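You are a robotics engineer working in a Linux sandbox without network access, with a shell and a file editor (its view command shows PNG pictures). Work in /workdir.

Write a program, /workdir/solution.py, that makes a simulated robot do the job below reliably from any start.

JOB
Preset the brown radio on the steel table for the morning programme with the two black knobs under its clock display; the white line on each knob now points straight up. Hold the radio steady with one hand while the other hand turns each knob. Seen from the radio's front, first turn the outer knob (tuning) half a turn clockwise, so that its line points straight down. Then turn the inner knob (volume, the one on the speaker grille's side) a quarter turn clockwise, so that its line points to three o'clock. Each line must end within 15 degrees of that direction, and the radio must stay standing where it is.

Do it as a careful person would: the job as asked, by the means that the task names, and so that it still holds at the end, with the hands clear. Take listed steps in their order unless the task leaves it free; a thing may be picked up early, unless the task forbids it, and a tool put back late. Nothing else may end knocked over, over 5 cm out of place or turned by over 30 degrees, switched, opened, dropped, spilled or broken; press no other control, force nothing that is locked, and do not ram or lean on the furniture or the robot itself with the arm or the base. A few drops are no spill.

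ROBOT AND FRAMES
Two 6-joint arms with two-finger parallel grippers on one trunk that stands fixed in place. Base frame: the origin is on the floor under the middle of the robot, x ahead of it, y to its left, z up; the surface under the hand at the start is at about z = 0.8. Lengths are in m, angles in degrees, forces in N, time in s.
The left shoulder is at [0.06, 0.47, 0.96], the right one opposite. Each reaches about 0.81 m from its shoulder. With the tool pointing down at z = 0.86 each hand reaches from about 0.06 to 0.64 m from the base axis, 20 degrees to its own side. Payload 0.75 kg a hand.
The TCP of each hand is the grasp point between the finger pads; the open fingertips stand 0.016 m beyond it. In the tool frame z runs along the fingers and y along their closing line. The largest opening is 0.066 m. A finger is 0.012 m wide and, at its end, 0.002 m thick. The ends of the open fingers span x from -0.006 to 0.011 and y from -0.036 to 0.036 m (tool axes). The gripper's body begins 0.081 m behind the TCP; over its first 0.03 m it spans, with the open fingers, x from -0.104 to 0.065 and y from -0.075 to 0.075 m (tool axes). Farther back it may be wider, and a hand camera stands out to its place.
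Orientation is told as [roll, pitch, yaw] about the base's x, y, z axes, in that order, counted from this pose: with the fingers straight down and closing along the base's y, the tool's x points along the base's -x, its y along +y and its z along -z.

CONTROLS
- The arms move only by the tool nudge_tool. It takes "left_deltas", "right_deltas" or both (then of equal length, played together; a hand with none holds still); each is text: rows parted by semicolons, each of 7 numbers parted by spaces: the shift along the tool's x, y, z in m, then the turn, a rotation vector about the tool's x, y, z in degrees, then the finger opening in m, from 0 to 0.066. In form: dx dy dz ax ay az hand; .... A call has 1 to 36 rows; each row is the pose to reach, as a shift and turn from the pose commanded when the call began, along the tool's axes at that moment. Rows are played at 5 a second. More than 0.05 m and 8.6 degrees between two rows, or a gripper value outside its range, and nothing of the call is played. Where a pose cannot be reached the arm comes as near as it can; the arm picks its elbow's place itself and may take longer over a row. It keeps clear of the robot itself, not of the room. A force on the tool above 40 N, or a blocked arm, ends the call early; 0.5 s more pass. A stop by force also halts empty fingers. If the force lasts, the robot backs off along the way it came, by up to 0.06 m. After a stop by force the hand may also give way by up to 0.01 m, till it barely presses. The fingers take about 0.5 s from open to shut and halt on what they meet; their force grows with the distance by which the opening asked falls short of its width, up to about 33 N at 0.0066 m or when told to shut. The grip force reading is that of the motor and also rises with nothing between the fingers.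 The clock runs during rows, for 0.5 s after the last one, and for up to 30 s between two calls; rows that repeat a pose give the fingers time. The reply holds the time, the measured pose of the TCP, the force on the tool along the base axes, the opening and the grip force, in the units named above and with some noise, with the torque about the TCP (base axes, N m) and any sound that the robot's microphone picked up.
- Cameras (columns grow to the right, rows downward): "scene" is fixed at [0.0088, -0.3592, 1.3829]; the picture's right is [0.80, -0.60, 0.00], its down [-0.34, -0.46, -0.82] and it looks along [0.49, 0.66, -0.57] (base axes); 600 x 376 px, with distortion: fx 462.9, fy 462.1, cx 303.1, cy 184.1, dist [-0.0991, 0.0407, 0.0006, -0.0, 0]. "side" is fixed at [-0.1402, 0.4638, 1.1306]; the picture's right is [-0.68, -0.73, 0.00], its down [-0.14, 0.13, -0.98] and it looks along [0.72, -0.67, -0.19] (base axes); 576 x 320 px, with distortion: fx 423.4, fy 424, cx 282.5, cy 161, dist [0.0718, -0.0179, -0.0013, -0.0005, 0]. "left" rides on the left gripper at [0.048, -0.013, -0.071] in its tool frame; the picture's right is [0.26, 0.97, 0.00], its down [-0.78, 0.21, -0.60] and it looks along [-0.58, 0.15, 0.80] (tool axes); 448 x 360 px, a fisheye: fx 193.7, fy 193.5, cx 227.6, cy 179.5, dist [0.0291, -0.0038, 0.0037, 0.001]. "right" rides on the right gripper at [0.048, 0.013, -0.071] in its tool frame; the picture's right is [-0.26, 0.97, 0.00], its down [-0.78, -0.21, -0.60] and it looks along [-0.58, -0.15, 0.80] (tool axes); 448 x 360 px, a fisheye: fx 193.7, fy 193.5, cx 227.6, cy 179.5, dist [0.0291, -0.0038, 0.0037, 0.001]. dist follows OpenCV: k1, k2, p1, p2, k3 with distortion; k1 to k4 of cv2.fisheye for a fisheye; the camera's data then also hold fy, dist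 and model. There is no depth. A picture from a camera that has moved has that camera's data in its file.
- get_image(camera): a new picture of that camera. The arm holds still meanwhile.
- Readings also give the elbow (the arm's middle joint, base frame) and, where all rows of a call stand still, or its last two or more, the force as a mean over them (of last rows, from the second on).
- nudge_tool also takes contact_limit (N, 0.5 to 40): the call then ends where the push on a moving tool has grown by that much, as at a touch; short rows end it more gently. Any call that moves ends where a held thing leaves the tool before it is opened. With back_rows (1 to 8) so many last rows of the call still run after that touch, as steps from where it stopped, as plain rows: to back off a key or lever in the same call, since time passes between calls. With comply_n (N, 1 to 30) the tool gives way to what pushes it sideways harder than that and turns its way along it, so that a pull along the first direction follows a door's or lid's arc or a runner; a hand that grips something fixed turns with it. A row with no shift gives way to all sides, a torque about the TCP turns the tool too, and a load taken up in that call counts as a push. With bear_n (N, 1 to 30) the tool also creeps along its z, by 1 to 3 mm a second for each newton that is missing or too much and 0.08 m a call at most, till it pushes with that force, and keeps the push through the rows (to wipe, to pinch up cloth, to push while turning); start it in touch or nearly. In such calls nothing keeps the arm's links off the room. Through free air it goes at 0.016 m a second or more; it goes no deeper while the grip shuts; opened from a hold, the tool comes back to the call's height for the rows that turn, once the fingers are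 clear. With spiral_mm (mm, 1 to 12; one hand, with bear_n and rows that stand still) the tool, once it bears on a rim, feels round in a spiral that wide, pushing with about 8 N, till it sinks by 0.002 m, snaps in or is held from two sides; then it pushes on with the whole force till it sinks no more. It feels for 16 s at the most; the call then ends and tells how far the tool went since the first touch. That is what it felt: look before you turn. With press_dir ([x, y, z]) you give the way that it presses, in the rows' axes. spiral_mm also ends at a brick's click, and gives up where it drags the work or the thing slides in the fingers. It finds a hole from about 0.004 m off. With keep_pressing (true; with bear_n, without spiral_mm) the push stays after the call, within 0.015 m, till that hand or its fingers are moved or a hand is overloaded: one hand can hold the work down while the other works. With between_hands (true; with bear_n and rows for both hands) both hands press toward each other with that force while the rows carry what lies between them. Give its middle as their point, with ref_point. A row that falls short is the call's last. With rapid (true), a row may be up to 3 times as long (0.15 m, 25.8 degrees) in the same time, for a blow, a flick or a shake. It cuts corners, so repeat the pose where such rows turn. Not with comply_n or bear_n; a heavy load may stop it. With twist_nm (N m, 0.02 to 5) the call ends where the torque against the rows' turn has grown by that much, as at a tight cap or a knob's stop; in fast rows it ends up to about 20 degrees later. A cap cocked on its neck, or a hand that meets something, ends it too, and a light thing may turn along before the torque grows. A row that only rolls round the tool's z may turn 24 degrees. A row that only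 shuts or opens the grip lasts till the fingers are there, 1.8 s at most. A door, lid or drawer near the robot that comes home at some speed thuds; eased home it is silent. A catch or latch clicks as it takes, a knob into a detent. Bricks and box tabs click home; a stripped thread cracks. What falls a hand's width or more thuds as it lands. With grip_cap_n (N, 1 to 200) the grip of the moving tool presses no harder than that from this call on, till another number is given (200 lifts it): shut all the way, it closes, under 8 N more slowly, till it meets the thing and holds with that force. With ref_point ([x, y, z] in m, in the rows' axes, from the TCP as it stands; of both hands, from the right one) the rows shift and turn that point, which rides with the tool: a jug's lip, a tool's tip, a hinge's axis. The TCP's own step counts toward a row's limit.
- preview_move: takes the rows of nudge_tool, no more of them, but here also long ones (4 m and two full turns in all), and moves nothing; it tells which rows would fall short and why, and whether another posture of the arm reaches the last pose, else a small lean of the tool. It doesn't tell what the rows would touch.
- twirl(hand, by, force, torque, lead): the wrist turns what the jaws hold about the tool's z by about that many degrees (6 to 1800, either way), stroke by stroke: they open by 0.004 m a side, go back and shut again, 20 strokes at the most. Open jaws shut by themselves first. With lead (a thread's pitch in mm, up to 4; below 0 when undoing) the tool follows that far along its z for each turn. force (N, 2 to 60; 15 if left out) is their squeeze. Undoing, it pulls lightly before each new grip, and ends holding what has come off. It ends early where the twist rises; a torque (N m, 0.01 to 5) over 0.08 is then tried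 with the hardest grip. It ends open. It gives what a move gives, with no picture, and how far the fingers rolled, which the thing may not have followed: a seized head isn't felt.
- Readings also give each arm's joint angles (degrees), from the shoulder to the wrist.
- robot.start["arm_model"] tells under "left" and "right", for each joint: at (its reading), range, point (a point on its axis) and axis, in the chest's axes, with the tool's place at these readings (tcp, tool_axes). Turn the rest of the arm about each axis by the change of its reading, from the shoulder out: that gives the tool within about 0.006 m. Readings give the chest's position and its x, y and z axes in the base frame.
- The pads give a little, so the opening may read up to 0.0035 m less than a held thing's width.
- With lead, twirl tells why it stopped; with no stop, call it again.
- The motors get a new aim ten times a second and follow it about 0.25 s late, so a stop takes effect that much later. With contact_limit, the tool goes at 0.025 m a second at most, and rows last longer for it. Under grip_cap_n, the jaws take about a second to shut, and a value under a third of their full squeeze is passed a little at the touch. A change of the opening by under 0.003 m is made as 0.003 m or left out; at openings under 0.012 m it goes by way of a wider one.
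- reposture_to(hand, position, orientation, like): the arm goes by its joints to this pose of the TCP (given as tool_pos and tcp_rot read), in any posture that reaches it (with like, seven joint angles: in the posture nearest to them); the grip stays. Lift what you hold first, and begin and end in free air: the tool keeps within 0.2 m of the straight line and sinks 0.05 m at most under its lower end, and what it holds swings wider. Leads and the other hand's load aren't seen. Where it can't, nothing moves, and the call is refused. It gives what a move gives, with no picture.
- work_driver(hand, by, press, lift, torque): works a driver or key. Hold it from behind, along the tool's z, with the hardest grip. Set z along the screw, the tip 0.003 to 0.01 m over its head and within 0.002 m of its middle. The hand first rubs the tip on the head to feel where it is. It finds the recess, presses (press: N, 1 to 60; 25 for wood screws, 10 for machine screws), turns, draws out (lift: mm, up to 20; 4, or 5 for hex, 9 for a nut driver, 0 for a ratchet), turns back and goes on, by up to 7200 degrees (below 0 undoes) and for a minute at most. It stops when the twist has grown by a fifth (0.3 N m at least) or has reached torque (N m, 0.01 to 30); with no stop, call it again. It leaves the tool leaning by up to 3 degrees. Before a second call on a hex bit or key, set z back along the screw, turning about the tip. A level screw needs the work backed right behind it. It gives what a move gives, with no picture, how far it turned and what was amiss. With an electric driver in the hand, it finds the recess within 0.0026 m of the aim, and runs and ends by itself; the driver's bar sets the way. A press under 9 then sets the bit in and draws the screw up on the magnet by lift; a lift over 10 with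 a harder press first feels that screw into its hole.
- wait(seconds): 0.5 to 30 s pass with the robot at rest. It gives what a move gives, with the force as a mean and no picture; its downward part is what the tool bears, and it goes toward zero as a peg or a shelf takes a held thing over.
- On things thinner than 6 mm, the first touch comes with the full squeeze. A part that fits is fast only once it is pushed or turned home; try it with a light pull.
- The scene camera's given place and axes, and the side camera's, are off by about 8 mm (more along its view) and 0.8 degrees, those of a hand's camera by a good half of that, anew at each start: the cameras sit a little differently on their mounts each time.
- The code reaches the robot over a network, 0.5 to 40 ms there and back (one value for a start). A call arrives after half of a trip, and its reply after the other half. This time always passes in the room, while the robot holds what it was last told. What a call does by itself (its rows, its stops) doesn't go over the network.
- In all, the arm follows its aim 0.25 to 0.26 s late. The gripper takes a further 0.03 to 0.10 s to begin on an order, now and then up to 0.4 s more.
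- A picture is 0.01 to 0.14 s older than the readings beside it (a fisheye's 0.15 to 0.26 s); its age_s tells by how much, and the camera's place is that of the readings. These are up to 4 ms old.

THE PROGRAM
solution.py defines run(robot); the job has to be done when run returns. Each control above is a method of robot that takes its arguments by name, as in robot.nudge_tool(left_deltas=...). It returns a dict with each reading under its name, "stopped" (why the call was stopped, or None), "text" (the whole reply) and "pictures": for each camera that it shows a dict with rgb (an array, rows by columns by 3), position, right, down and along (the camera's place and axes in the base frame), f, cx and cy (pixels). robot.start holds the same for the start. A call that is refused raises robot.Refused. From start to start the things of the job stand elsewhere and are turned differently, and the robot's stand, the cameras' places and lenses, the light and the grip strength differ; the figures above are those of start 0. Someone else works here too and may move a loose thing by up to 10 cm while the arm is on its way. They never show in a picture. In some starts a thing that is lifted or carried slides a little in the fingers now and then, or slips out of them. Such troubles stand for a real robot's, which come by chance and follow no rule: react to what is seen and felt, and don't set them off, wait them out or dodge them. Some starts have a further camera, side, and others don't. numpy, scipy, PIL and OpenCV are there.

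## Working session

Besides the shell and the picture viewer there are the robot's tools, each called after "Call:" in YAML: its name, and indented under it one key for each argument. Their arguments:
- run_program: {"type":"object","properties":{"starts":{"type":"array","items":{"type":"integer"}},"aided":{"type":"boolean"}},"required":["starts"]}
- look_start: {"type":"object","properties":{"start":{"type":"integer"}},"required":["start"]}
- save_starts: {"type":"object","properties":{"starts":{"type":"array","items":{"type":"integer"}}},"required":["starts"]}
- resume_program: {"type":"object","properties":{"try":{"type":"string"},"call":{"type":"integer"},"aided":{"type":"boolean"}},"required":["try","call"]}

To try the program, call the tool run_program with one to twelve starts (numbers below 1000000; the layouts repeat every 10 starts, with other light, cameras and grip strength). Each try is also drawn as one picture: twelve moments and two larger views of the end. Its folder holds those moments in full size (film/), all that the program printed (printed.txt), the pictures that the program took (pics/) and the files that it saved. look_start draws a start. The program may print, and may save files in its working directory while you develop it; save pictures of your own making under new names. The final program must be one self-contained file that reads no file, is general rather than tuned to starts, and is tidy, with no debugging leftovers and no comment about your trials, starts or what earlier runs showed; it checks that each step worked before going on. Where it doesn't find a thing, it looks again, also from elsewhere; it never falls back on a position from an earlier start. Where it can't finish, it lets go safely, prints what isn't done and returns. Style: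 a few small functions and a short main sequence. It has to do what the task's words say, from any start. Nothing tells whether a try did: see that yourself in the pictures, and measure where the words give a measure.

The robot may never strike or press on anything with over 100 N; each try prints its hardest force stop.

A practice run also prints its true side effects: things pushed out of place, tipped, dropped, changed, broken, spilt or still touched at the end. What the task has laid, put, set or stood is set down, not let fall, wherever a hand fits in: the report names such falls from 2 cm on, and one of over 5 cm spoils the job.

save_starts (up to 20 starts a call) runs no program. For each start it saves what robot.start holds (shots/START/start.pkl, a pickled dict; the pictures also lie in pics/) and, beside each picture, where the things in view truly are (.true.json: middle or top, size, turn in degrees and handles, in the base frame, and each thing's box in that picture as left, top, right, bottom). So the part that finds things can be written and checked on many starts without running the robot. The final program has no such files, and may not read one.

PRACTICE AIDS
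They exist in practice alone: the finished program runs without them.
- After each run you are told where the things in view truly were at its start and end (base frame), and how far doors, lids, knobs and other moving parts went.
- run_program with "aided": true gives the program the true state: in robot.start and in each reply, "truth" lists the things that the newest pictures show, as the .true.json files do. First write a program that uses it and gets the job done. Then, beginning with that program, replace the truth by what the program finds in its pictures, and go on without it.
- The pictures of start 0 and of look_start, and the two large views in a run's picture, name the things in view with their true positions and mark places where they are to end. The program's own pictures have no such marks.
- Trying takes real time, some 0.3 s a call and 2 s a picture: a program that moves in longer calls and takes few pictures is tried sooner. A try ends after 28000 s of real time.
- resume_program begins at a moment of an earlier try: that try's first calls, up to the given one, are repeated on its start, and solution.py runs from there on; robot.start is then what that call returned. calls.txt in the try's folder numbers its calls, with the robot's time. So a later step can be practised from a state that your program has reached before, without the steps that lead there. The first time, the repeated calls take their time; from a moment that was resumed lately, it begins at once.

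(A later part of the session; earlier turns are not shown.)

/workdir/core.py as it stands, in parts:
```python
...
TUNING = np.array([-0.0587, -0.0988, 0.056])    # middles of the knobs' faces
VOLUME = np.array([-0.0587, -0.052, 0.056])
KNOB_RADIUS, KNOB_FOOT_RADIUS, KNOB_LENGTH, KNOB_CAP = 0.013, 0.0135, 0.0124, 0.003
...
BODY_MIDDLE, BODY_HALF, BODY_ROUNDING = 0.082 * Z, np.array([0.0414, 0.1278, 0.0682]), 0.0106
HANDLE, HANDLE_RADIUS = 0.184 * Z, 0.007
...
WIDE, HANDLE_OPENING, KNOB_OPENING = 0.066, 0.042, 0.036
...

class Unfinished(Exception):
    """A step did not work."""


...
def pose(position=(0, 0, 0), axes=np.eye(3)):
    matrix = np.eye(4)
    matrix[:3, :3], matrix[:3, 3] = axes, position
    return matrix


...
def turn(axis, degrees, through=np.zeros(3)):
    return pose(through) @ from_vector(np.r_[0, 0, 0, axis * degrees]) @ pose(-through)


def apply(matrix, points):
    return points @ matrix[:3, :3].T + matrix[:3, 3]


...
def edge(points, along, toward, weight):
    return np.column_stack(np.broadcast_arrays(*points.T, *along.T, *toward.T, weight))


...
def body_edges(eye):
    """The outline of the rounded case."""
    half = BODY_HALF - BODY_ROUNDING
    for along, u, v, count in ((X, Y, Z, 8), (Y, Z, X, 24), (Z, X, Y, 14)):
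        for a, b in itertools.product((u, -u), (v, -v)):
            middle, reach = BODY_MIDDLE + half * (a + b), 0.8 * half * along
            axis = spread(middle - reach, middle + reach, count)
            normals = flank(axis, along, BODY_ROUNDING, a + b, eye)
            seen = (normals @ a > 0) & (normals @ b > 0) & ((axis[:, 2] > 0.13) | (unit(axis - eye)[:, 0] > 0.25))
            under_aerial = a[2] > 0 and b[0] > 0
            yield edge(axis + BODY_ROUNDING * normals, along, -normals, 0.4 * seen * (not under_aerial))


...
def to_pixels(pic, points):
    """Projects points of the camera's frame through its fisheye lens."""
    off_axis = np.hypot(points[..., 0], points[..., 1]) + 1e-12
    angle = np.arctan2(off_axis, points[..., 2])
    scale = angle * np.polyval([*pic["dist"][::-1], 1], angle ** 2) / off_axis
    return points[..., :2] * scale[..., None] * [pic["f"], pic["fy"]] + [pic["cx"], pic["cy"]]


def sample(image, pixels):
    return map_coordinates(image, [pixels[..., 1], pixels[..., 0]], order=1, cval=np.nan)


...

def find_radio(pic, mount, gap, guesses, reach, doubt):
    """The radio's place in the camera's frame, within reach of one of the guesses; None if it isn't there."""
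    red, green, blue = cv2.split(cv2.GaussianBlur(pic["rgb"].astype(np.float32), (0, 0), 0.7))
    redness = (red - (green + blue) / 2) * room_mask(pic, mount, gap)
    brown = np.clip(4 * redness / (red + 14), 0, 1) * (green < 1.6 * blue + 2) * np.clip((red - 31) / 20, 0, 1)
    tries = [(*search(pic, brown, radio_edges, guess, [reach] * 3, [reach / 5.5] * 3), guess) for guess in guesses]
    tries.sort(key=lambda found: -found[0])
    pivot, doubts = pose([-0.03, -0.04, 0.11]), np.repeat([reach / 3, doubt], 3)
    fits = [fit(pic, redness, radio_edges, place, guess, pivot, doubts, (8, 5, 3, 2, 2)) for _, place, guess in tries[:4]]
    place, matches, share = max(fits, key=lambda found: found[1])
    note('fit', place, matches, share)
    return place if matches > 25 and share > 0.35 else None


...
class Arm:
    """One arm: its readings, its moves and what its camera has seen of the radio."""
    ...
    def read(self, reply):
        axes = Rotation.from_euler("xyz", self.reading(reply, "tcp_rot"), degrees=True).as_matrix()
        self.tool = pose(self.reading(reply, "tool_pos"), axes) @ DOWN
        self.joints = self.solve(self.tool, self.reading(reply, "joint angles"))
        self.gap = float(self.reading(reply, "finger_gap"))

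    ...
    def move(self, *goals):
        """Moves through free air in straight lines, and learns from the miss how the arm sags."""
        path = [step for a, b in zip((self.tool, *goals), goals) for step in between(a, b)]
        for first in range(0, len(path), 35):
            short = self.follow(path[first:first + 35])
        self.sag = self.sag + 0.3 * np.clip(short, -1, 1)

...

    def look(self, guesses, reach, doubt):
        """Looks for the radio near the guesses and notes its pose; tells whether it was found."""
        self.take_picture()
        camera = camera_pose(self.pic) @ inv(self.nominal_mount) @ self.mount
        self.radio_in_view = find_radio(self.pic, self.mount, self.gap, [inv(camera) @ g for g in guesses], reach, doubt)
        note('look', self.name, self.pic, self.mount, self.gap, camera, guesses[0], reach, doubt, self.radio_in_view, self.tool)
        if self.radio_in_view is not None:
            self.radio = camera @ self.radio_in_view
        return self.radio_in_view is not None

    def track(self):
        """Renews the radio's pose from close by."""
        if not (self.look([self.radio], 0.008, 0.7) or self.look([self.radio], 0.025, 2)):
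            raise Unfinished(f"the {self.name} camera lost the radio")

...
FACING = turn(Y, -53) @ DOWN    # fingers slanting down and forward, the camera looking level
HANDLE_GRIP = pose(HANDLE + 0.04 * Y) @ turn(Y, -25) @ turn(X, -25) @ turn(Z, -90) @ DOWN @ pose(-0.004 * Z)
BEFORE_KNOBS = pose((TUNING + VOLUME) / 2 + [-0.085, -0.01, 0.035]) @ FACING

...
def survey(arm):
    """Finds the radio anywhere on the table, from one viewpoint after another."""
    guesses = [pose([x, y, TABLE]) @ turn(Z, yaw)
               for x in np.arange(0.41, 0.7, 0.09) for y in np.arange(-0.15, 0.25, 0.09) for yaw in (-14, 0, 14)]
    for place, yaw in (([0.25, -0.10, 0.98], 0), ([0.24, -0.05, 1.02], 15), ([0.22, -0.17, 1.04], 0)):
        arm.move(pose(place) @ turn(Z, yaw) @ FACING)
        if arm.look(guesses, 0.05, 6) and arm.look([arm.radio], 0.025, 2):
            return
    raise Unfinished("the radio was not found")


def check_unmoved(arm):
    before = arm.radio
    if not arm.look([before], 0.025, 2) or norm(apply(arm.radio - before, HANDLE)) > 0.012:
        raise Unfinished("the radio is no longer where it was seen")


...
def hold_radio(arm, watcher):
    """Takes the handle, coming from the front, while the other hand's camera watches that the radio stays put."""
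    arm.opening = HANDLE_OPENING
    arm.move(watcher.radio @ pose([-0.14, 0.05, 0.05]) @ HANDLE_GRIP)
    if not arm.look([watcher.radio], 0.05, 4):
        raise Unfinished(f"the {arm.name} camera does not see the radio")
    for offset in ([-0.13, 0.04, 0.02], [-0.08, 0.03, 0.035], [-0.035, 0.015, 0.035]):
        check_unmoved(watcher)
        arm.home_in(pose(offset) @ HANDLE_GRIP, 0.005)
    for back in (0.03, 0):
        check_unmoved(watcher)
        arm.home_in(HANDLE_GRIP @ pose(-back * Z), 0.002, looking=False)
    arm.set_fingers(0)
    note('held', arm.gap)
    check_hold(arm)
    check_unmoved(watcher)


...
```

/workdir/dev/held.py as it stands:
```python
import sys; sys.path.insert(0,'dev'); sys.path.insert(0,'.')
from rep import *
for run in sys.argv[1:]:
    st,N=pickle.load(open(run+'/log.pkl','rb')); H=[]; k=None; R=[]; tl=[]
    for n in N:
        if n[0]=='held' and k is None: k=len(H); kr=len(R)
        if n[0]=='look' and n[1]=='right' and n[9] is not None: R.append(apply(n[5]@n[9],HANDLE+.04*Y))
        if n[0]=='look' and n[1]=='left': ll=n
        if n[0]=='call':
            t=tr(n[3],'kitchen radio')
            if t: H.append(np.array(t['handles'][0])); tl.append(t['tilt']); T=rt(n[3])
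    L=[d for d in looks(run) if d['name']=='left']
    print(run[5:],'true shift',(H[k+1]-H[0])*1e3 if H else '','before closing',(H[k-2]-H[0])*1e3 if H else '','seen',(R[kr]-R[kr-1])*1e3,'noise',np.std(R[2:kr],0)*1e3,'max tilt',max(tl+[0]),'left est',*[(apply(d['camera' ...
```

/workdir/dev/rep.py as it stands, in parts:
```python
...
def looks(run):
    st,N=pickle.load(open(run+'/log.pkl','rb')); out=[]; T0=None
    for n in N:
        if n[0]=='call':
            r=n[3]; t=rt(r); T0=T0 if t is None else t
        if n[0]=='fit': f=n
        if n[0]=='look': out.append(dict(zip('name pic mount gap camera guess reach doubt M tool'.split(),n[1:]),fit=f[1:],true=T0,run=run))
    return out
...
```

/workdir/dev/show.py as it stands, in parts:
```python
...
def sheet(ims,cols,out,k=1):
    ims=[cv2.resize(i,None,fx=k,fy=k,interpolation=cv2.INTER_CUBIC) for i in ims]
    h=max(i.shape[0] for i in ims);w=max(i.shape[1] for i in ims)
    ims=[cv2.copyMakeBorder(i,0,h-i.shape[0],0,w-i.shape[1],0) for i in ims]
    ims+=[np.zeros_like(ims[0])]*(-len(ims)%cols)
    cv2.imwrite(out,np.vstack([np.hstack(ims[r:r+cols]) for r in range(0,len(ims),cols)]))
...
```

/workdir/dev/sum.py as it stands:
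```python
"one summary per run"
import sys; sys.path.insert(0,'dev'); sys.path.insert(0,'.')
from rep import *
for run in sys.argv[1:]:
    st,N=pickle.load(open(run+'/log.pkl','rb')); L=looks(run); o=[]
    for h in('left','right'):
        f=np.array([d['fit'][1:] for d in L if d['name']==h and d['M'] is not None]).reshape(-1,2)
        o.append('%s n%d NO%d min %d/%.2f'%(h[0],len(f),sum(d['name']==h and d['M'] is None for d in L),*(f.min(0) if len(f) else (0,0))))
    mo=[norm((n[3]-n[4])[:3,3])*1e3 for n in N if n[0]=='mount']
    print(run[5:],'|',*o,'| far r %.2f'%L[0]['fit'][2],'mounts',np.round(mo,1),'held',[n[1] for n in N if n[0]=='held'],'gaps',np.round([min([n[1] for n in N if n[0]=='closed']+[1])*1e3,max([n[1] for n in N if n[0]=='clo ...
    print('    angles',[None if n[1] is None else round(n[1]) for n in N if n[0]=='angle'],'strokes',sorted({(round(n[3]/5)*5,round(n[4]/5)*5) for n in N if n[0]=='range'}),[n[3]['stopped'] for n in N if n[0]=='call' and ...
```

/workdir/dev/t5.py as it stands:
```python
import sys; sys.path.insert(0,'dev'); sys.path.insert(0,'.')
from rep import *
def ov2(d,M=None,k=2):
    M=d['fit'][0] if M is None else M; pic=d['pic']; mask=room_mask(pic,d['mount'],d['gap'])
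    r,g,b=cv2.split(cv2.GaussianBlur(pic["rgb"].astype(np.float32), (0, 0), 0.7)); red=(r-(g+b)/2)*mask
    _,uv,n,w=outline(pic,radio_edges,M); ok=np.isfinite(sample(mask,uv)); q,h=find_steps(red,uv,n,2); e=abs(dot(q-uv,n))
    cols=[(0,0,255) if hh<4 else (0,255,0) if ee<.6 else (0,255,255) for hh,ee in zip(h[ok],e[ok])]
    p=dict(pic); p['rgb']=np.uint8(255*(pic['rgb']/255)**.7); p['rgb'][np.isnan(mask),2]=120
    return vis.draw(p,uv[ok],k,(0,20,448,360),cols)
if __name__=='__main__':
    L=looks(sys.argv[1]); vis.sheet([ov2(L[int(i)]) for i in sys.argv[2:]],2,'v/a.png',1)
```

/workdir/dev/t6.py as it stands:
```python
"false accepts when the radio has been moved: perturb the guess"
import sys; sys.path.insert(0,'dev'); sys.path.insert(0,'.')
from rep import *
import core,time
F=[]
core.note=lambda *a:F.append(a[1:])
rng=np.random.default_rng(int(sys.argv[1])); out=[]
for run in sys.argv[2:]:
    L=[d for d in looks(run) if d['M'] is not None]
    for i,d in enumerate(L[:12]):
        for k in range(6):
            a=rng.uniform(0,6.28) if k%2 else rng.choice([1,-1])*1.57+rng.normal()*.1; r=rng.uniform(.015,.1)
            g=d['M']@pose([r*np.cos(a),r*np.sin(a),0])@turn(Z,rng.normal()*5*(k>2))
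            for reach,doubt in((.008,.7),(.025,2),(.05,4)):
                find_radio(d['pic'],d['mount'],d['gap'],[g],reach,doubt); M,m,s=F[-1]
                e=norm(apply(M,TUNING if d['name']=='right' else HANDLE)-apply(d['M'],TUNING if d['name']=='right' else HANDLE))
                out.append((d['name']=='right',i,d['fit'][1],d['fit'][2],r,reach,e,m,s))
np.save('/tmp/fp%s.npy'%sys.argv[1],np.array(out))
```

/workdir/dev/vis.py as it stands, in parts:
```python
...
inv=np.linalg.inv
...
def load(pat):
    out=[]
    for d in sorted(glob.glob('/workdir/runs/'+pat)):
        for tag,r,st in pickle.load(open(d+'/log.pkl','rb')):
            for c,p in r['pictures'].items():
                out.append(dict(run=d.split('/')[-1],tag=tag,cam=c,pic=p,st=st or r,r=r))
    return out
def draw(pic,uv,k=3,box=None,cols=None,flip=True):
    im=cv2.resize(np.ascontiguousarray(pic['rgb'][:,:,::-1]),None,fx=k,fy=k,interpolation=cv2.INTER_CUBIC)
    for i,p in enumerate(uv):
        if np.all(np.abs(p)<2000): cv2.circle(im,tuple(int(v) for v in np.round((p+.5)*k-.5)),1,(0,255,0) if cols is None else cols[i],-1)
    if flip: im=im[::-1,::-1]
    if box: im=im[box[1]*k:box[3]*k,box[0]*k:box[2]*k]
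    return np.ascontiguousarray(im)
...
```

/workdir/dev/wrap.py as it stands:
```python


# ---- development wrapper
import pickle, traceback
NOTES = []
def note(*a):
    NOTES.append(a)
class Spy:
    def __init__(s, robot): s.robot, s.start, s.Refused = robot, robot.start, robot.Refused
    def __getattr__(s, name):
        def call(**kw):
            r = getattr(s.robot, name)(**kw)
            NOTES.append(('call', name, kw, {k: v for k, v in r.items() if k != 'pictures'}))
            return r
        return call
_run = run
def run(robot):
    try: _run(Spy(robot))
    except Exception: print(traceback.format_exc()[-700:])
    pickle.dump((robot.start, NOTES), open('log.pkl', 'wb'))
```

View /workdir/v/a.png

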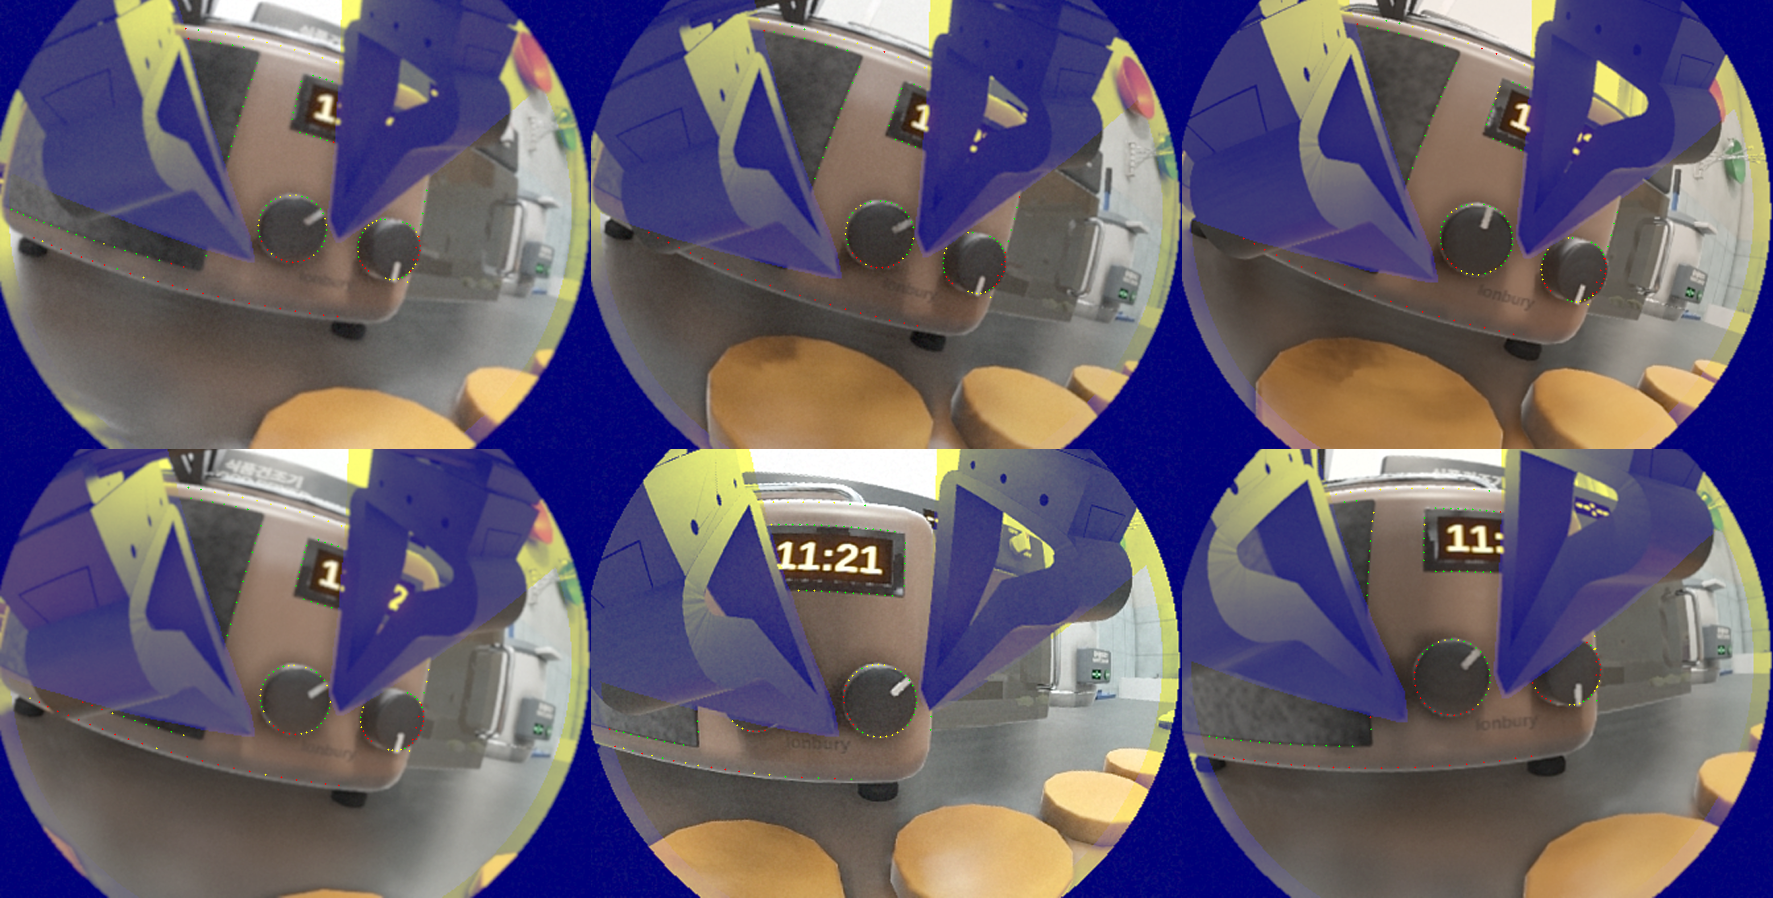

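```bash
cd /workdir && python3 - <<'EOF'
s=open('core.py').read()
def rep(a,b):
    global s
    assert s.count(a)==1,(s.count(a),a)
    s=s.replace(a,b)
rep('''            under_aerial = a[2] > 0 and b[0] > 0
            yield edge(axis + BODY_ROUNDING * normals, along, -normals, 0.4 * seen * (not under_aerial))
''','''            in_shade, under_aerial = (a + b)[2] < 0, a[2] > 0 and b[0] > 0
            yield edge(axis + BODY_ROUNDING * normals, along, -normals, 0.4 * seen * (not (in_shade or under_aerial)))
''')
rep("pose(HANDLE + 0.04 * Y) @ turn(Y, -25)","pose(HANDLE + [-0.003, 0.04, 0]) @ turn(Y, -25)")
open('core.py','w').write(s)
EOF
cat > dev/t9.py <<'EOF'
"re-run logged looks with the present model"
import sys; sys.path.insert(0,'dev'); sys.path.insert(0,'.')
from rep import *
import core
F=[]; core.note=lambda *a:F.append(a[1:])
for run in sys.argv[1:]:
    o={'left':[],'far':[],'near':[]}
    for d in looks(run):
        if d['M'] is None or d['reach']>.04 and d['name']=='right': continue
        find_radio(d['pic'],d['mount'],d['gap'],[inv(d['camera'])@d['guess']],d['reach'],d['doubt']); M,m,s=F[-1]
        P=TUNING if d['name']=='right' else HANDLE
        o['left' if d['name']=='left' else 'far' if d['reach']>.01 else 'near'].append((m,s*100,1e3*norm(apply(M-d['M'],P))))
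    print(run,*[(k,np.min(v,0)[:2],np.max(v,0)[2].round(1)) for k,v in o.items() if v])
EOF
export OMP_NUM_THREADS=1; python3 dev/t9.py runs/008_start3[012] & python3 dev/t9.py runs/008_start3[345]; wait
python3 dev/t6.py 1 runs/008_start30 runs/008_start32 runs/008_start34 & python3 dev/t6.py 2 runs/008_start31 runs/008_start33 runs/008_start35; wait; python3 - <<'EOF'
import numpy as np
np.set_printoptions(precision=3,suppress=True,linewidth=200)
A=np.vstack([np.load('/tmp/fp%d.npy'%i) for i in(1,2)])
for h in(0,1):
  for reach in(.008,.025,.05):
    B=A[(A[:,0]==h)&(A[:,5]==reach)]; bad=B[B[:,6]>.012]; good=B[B[:,6]<=.005]
    print(h,reach,len(B),'bad',len(bad),'share pct',np.percentile(bad[:,8],[50,90,97,100]),'good',len(good),good[:,8].min() if len(good) else '')
EOF
```

```text
runs/008_start30 ('left', array([42.4, 59.2]), np.float64(0.1)) ('far', array([134.7,  59.6]), np.float64(1.0)) ('near', array([59.1, 50.0]), np.float64(0.0))
runs/008_start31 ('left', array([40.4, 58.6]), np.float64(0.2)) ('far', array([185.2,  75.6]), np.float64(0.1)) ('near', array([59.7, 48.1]), np.float64(0.1))
runs/008_start32 ('left', array([40.3, 58.9]), np.float64(0.2)) ('far', array([190.0,  84.1]), np.float64(0.1)) ('near', array([62.8, 50.7]), np.float64(0.1))
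runs/008_start33 ('left', array([40.6, 61.4]), np.float64(0.1)) ('far', array([145.8,  73.3]), np.float64(0.8)) ('near', array([59.3, 45.7]), np.float64(0.1))
runs/008_start34 ('left', array([38.1, 61.3]), np.float64(0.2)) ('far', array([136.5,  74.6]), np.float64(0.7)) ('near', array([57.4, 55.7]), np.float64(0.1))
runs/008_start35 ('left', array([43.3, 57.0]), np.float64(0.1)) ('far', array([167.5,  71.9]), np.float64(0.5)) ('near', array([57.6, 45.0]), np.float64(0.0))
0 0.008 144 bad 132 share pct [0.142 0.427 0.505 0.688] good 10 0.5047959247728769
0 0.025 144 bad 106 share pct [0.36  0.561 0.687 0.735] good 35 0.576830559400352
0 0.05 144 bad 59 share pct [0.38  0.724 0.782 0.878] good 71 0.5328931061628559
1 0.008 288 bad 252 share pct [0.149 0.282 0.326 0.51 ] good 30 0.41749868919705607
1 0.025 288 bad 185 share pct [0.233 0.306 0.321 0.35 ] good 102 0.5963903353707207
1 0.05 288 bad 90 share pct [0.267 0.323 0.345 0.358] good 198 0.5932286340116748
```

```bash
cd /workdir && python3 - <<'EOF'
import sys; sys.path.insert(0,'dev'); sys.path.insert(0,'.')
from t5 import *
import glob
D=[]
for run,i in (('34',-2),('34',-1),('30',-1),('33',-1)):
    d=looks('runs/008_start'+run)[i]; D.append(vis.draw(d['pic'],[],3,(120,120,340,300)))
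    for knob in (TUNING,VOLUME):
        angles = np.arange(-45, 315); pic=d['pic']; place=d['M']
        spokes = np.column_stack([0 * angles, -np.sin(np.radians(angles)), np.cos(np.radians(angles))])
        points = knob - KNOB_CAP * X + KNOB_RADIUS * np.linspace(0.4, 0.8, 9)[:, None, None] * spokes
        light = sample(pic["rgb"].min(axis=2).astype(np.float32), to_pixels(pic, apply(place, points))).mean(axis=0)
        ridge = np.nan_to_num(light - np.maximum(np.roll(light, 25), np.roll(light, -25)))
        crest = np.maximum(ridge - ridge.max() / 2, 0); print(run,i,ridge.max(),angles[ridge.argmax()],np.ptp(angles[crest>0]),np.median(light))
vis.sheet(D,2,'v/a.png',1)
EOF
```

```text
34 -2 134.65736 180 14 32.314816
34 -2 2.7003365 311 282 45.726562
34 -1 4.544235 36 20 42.78908
34 -1 124.382706 89 16 33.385468
30 -1 105.21759 177 15 35.308937
30 -1 93.384026 91 15 35.013264
33 -1 117.337715 178 15 35.276062
33 -1 102.07222 90 16 34.297134
```

View /workdir/v/a.png

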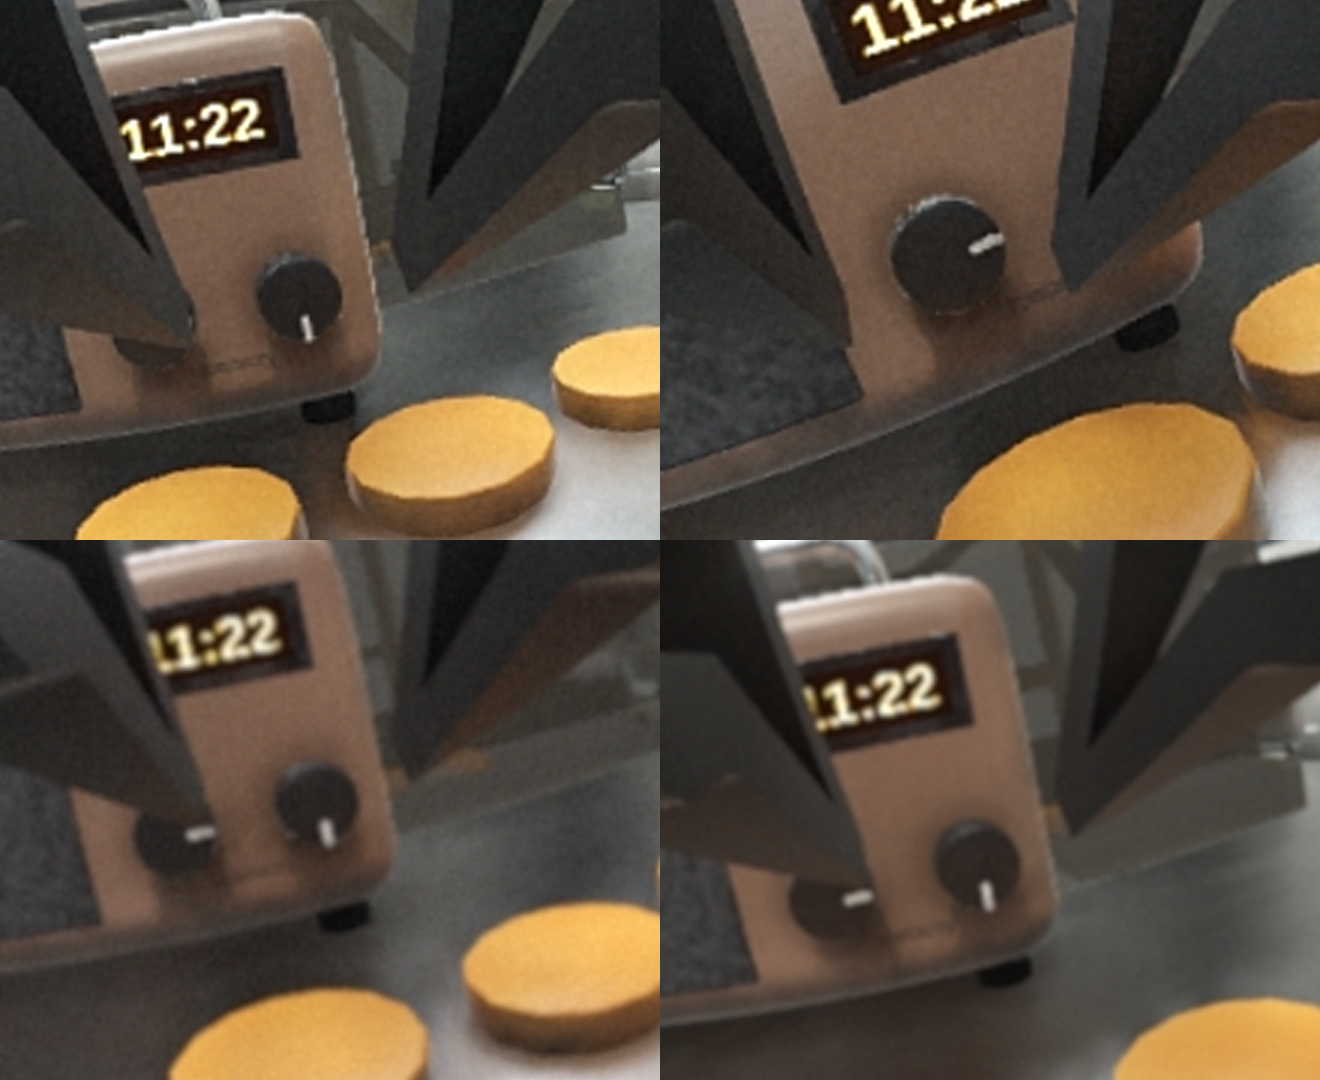

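```bash
cd /workdir && python3 - <<'EOF'
s=open('core.py').read()
def rep(a,b,n=1):
    global s
    assert s.count(a)==n,(s.count(a),a)
    s=s.replace(a,b)
rep("[-0.085, -0.01, 0.035]","[-0.085, 0.003, 0.05]")
rep("def find_radio(pic, mount, gap, guesses, reach, doubt):","def find_radio(pic, mount, gap, guesses, reach, doubt, least_share):")
rep("matches > 25 and share > 0.35","matches > 20 and share > least_share")
rep("def look(self, guesses, reach, doubt):","def look(self, guesses, scope):")
rep("for g in guesses], reach, doubt)","for g in guesses], *scope)")
rep("guesses[0], reach, doubt, self.radio_in_view","guesses[0], *scope[:2], self.radio_in_view")
rep("[self.radio], 0.008, 0.7) or self.look([self.radio], 0.025, 2)","[self.radio], NEAR) or self.look([self.radio], AROUND)")
rep("arm.look(guesses, 0.05, 6) and arm.look([arm.radio], 0.025, 2)","arm.look(guesses, FAR) and arm.look([arm.radio], AROUND)")
rep("arm.look([before], 0.025, 2)","arm.look([before], AROUND)")
rep("arm.look([watcher.radio], 0.05, 4)","arm.look([watcher.radio], FAR)")
rep('''

class Unfinished''','''
# How far from a guess the radio is sought (m, degrees), and what share of its edges must be found.
NEAR, AROUND, FAR = (0.008, 0.7, 0.33), (0.025, 2, 0.42), (0.05, 5, 0.42)


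class Unfinished''')
open('core.py','w').write(s)
EOF
sed -i "s/,d\['reach'\],d\['doubt'\])/,d['reach'],d['doubt'],0)/" dev/t9.py; sed -i "s/,\[g\],reach,doubt)/,[g],reach,doubt,0)/" dev/t6.py
cat > dev/faults.py <<'EOF'

# ---- injected faults (development only)
COUNT = {}
def nth(key):
    COUNT[key] = COUNT.get(key, 0) + 1
    return COUNT[key]
_check_unmoved, _set_fingers, _follow = check_unmoved, Arm.set_fingers, Arm.follow
def check_unmoved(arm):
    n = nth('u')
    if n == 4: arm.radio = pose([0.0, 0.04, 0]) @ arm.radio      # as if it had been moved
    _check_unmoved(arm)
def set_fingers(self, opening, **o):
    if self.name == 'right' and opening == KNOB_OPENING and self.opening == 0 and nth('f') in (2,):
        raise Unfinished('injected fault while gripping the knob')
    if self.name == 'right' and opening == 0 and nth('g') == 6:
        self.move(self.tool @ pose([0, 0, 0.035]), self.tool @ pose([0, 0, 0.036])) if False else None
        raise Unfinished('injected fault before closing')
    _set_fingers(self, opening, **o)
Arm.set_fingers = set_fingers
EOF
cat core.py dev/faults.py dev/wrap.py > solution.py
```

```text
(no output)
```

Call:
run_program:
  starts: [36,39]
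  aided: true

```text
start 36: the program ran to its end; ended at 268 s after 212 calls; force stops 0; side effects: none; picture: runs/009_start36/film.png
truly, at the start (base frame, m): kitchen radio middle [0.486, 0.019, 0.896], turned -91.0 degrees; kitchen radio tuning knob middle [0.432, -0.079, 0.856], turned to 0.0 degrees (shut 0.0, open 270.0); kitchen radio volume knob middle [0.433, -0.032, 0.856], turned to 0.0 degrees (shut 0.0, open 270.0); fresh persimmon slice middle [0.385, -0.125, 0.806], turned 90.0 degrees; fresh persimmon slice middle [0.385, -0.05, 0.806], turned 90.0 degrees; fresh persimmon slice middle [0.385, -0.2, 0.806], turned 90.0 degrees; dried jujube middle [0.425, 0.2, 0.809], turned -140.0 degrees; fresh persimmon slice middle [0.385, -0.275, 0.806], turned 90.0 degrees; dried jujube middle [0.429, 0.247, 0.808], turned -155.0 degrees; dehydrator dial middle [0.555, -0.32, 1.038], turned to -0.0 degrees (shut 0.0, open 100.0); dehydrator door middle [0.574, -0.182, 0.9], turned to 0.0 degrees (shut 0.0, open 100.0); dried jujube middle [0.425, 0.3, 0.809], turned 180.0 degrees; kitchen tongs middle [0.35, 0.365, 0.815], turned 94.0 degrees; tea brewer start key middle [0.575, 0.202, 0.827], slid to -0.0 (shut 0.0, open 0.003)
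truly, at the end (base frame, m): kitchen radio middle [0.487, 0.02, 0.896], turned -92.0 degrees; kitchen radio tuning knob middle [0.432, -0.077, 0.856], turned to 180.0 degrees (shut 0.0, open 270.0); kitchen radio volume knob middle [0.434, -0.03, 0.856], turned to 89.9 degrees (shut 0.0, open 270.0); fresh persimmon slice middle [0.385, -0.05, 0.806], turned 90.0 degrees; fresh persimmon slice middle [0.385, -0.125, 0.806], turned 90.0 degrees; fresh persimmon slice middle [0.385, -0.2, 0.806], turned 90.0 degrees; dried jujube middle [0.425, 0.2, 0.809], turned -140.0 degrees; brewing jug lid middle [0.695, 0.23, 1.005], turned 90.0 degrees; dried jujube middle [0.429, 0.247, 0.808], turned -155.0 degrees; fresh persimmon slice middle [0.385, -0.275, 0.806], turned 90.0 degrees; earthen brewing jug middle [0.695, 0.206, 0.924], turned -90.0 degrees; dried jujube middle [0.425, 0.3, 0.809], turned 180.0 degrees; dehydrator door middle [0.574, -0.182, 0.9], turned to 0.0 degrees (shut 0.0, open 100.0); herbal tea brewer middle [0.689, 0.23, 0.831], turned -90.0 degrees; kitchen tongs middle [0.35, 0.365, 0.815], turned 94.0 degrees; dehydrator dial middle [0.555, -0.32, 1.038], turned to -0.0 degrees (shut 0.0, open 100.0)
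truly, parts that move: kitchen radio tuning knob turns from 0 (shut) to 270 (open) degrees: 0 at the start, 0 to 180 on the way, 180 at the end; kitchen radio volume knob turns from 0 (shut) to 270 (open) degrees: 0 at the start, 0 to 91.5 on the way, 89.9 at the end; dehydrator dial turns from 0 (shut) to 100 (open) degrees: -0 at the start, -0 to -0 on the way, -0 at the end; dehydrator door turns from 0 (shut) to 100 (open) degrees: 0 at the start, 0 to 0 on the way, 0 at the end; tea brewer start key slides from 0 (shut) to 3 (open) mm: -0 at the start, -0 to -0 on the way, -0 at the end
Letting go: the radio is no longer where it was seen.
Letting go: injected fault while gripping the knob.
Letting go: injected fault before closing.
Both knobs are set.

start 39: the program ran to its end; ended at 286 s after 230 calls; force stops 0; side effects: none; picture: runs/009_start39/film.png
truly, at the start (base frame, m): kitchen radio middle [0.494, 0.13, 0.896], turned -85.0 degrees; kitchen radio tuning knob middle [0.451, 0.028, 0.856], turned to 0.0 degrees (shut 0.0, open 270.0); kitchen radio volume knob middle [0.447, 0.074, 0.856], turned to 0.0 degrees (shut 0.0, open 270.0); dried jujube middle [0.425, 0.3, 0.809], turned -140.0 degrees; dried jujube middle [0.429, 0.347, 0.808], turned -155.0 degrees; fresh persimmon slice middle [0.385, 0.05, 0.806], turned 90.0 degrees; fresh persimmon slice middle [0.385, -0.025, 0.806], turned 90.0 degrees; fresh persimmon slice middle [0.385, -0.1, 0.806], turned 90.0 degrees; dried jujube middle [0.425, 0.4, 0.809], turned -180.0 degrees; fresh persimmon slice middle [0.385, -0.175, 0.806], turned 90.0 degrees; tea brewer start key middle [0.575, 0.302, 0.827], slid to -0.0 (shut 0.0, open 0.003); kitchen tongs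 middle [0.35, 0.465, 0.815], turned 94.0 degrees; dehydrator dial middle [0.555, -0.22, 1.038], turned to -0.0 degrees (shut 0.0, open 100.0); dehydrator door middle [0.574, -0.082, 0.9], turned to 0.0 degrees (shut 0.0, open 100.0); brewing jug lid middle [0.695, 0.33, 1.005], turned 90.0 degrees; earthen brewing jug middle [0.695, 0.306, 0.924], turned -90.0 degrees
truly, at the end (base frame, m): kitchen radio middle [0.501, 0.131, 0.896], turned -89.0 degrees; kitchen radio tuning knob middle [0.452, 0.031, 0.856], turned to 180.0 degrees (shut 0.0, open 270.0); kitchen radio volume knob middle [0.451, 0.078, 0.856], turned to 89.7 degrees (shut 0.0, open 270.0); fresh persimmon slice middle [0.385, 0.05, 0.806], turned 90.0 degrees; fresh persimmon slice middle [0.385, -0.025, 0.806], turned 90.0 degrees; fresh persimmon slice middle [0.385, -0.1, 0.806], turned 90.0 degrees; dried jujube middle [0.425, 0.3, 0.809], turned -140.0 degrees; brewing jug lid middle [0.695, 0.33, 1.005], turned 90.0 degrees; tea brewer start key middle [0.575, 0.302, 0.827], slid to -0.0 (shut 0.0, open 0.003); fresh persimmon slice middle [0.385, -0.175, 0.806], turned 90.0 degrees; dried jujube middle [0.429, 0.347, 0.808], turned -155.0 degrees; earthen brewing jug middle [0.695, 0.306, 0.924], turned -90.0 degrees; dried jujube middle [0.425, 0.4, 0.809], turned -180.0 degrees; dehydrator door middle [0.574, -0.082, 0.9], turned to 0.0 degrees (shut 0.0, open 100.0); herbal tea brewer middle [0.688, 0.33, 0.831], turned -90.0 degrees; kitchen tongs middle [0.35, 0.465, 0.815], turned 94.0 degrees
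truly, parts that move: kitchen radio tuning knob turns from 0 (shut) to 270 (open) degrees: 0 at the start, 0 to 180.5 on the way, 180 at the end; kitchen radio volume knob turns from 0 (shut) to 270 (open) degrees: 0 at the start, 0 to 89.7 on the way, 89.7 at the end; tea brewer start key slides from 0 (shut) to 3 (open) mm: -0 at the start, -0 to -0 on the way, -0 at the end; dehydrator dial turns from 0 (shut) to 100 (open) degrees: -0 at the start, -0 to -0 on the way, -0 at the end; dehydrator door turns from 0 (shut) to 100 (open) degrees: 0 at the start, 0 to 0 on the way, 0 at the end
Letting go: the radio is no longer where it was seen.
Letting go: injected fault while gripping the knob.
Letting go: injected fault before closing.
Both knobs are set.
```

```bash
cd /workdir && python3 dev/sum.py runs/009_*; python3 dev/held.py runs/009_*; cat > dev/when.py <<'EOF'
import pickle,numpy as np,sys
for run in sys.argv[1:]:
    st,N=pickle.load(open(run+'/log.pkl','rb')); prev=None; o=[]; ev=''
    for n in N:
        if n[0] in('closed','held'): o.append(n[0])
        if n[0]=='call':
            t=next((t for t in n[3].get('truth',[]) if t['name']=='kitchen radio'),None)
            if t:
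                c=(round(t['centre'][0]*1e3),round(t['centre'][1]*1e3),int(t['yaw']),t['tilt'])
                if c!=prev: o.append('%.0fs%s'%(n[3]['time'],c))
                prev=c
    print(*o)
EOF
python3 dev/when.py runs/009_start39
```

```text
009_start36 | l n20 NO0 min 40/0.44 r n65 NO0 min 60/0.41 | far r 0.80 mounts [0.4 0.3 0.2 0.0 0.1 0.1 0.1 0.1] held [0.0116, 0.0116, 0.0116] gaps [26.6 26.8] drift 3
    angles [0, 47, 90, 138, 180, 1, 46, 46, 90, 181, 90] strokes [(-30, 15), (-20, 25), (-15, 25)] [] set()
009_start39 | l n16 NO0 min 41/0.53 r n75 NO0 min 59/0.55 | far r 0.78 mounts [0.2 0.4 0.1 0.0 0.2 0.1 0.0 0.1] held [0.0117, 0.0117, 0.0117] gaps [26.2 26.8] drift 1
    angles [0, 45, 90, 137, 181, 0, 31, 32, 58, 90, 181, 88] strokes [(-15, 30), (0, 30)] [] set()
009_start36 true shift [-1.0  0.0  0.0] before closing [0.0 0.0 0.0] seen [-0.7  0.1  0.0] noise [0.2 0.1 0.2] max tilt 0 left est [-0.0 -1.3] [-1.2 -0.1]
009_start39 true shift [3.0 0.0 0.0] before closing [0.0 0.0 0.0] seen [3.6 0.5 0.6] noise [0.3 0.2 0.1] max tilt 1 left est [-1.5 -0.0] [-1.2  0.7]
5s(494, 130, -85, 0) 62s(496, 130, -85, 1) held closed 81s(496, 131, -86, 1) 95s(497, 131, -86, 0) closed 104s(496, 131, -86, 0) 135s(497, 131, -86, 1) held 142s(498, 131, -86, 1) 151s(499, 132, -87, 0) closed 155s(499, 131, -87, 0) 166s(499, 132, -88, 0) closed 170s(499, 131, -88, 0) 183s(499, 132, -88, 0) closed 185s(499, 131, -88, 0) 236s(500, 131, -88, 0) held 245s(501, 131, -88, 0) 255s(500, 131, -88, 0) closed 270s(501, 131, -89, 0) closed
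```

View /workdir/runs/009_start39/film.png

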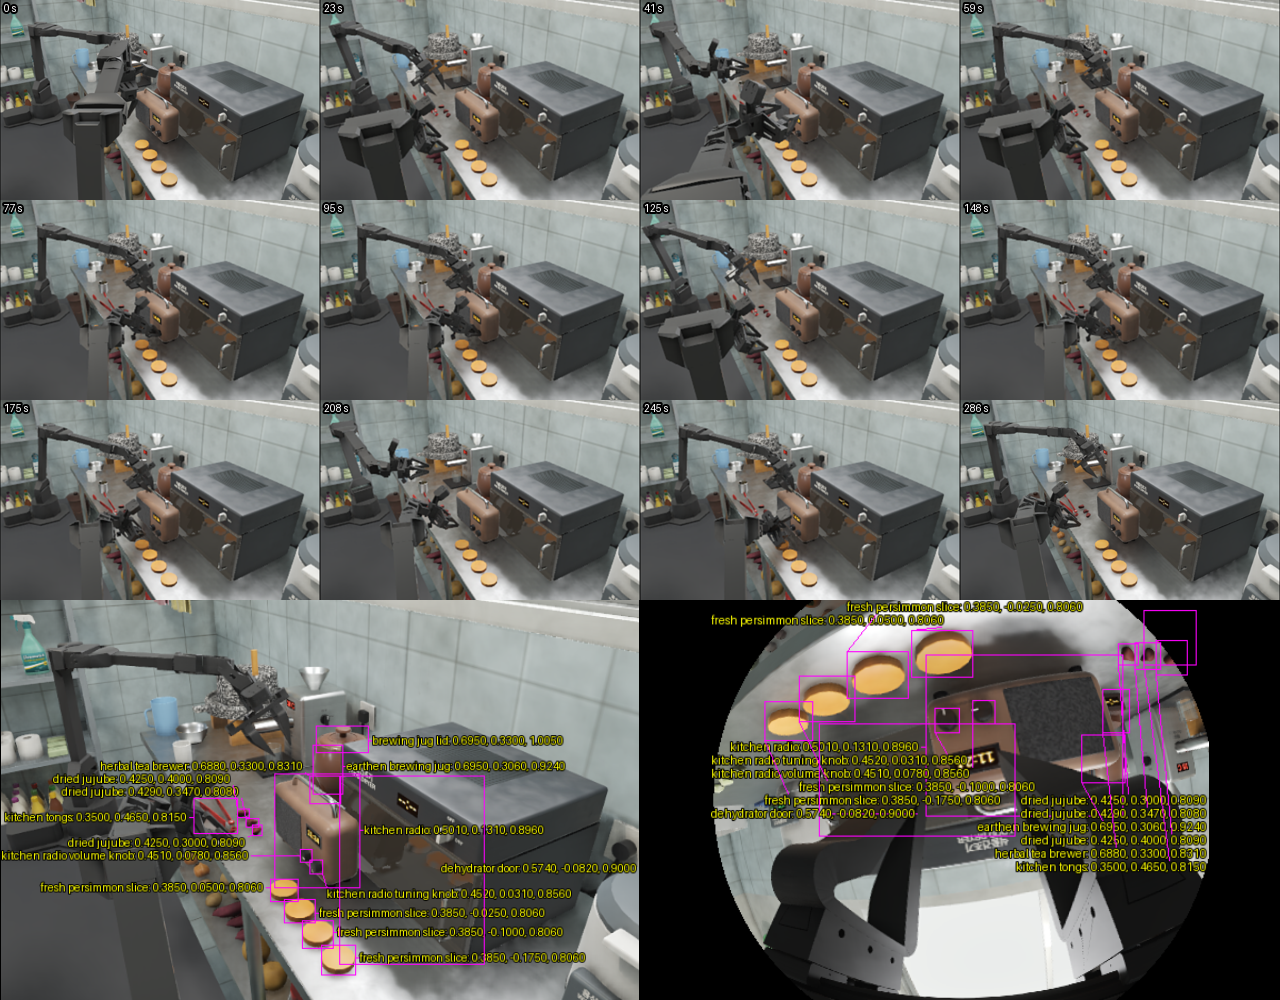

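```bash
cd /workdir && cat core.py dev/wrap.py > solution.py; python3 - <<'EOF'
import sys; sys.path.insert(0,'dev'); sys.path.insert(0,'.')
from rep import *
for d in looks('runs/009_start36'):
    if d['fit'][2]<.5: print(d['name'],d['reach'],d['fit'][1:],(inv(d['camera']@d['M'])@d['tool'])[:3,3]*1e3)
EOF
```

```text
right 0.008 (np.float64(63.12419456354789), np.float64(0.4476893231457297)) [-64.7 -48.4  61.6]
right 0.008 (np.float64(64.8116188739417), np.float64(0.45641985122494155)) [-64.8 -47.6  61.9]
left 0.05 (np.float64(69.41546432199127), np.float64(0.43933838178475487)) [-144.3  106.5  215.4]
left 0.008 (np.float64(76.44470966297943), np.float64(0.4718809238455521)) [-132.7   69.7  209.7]
right 0.008 (np.float64(60.98357342459343), np.float64(0.4148542409836288)) [-64.8 -47.2  61.8]
```

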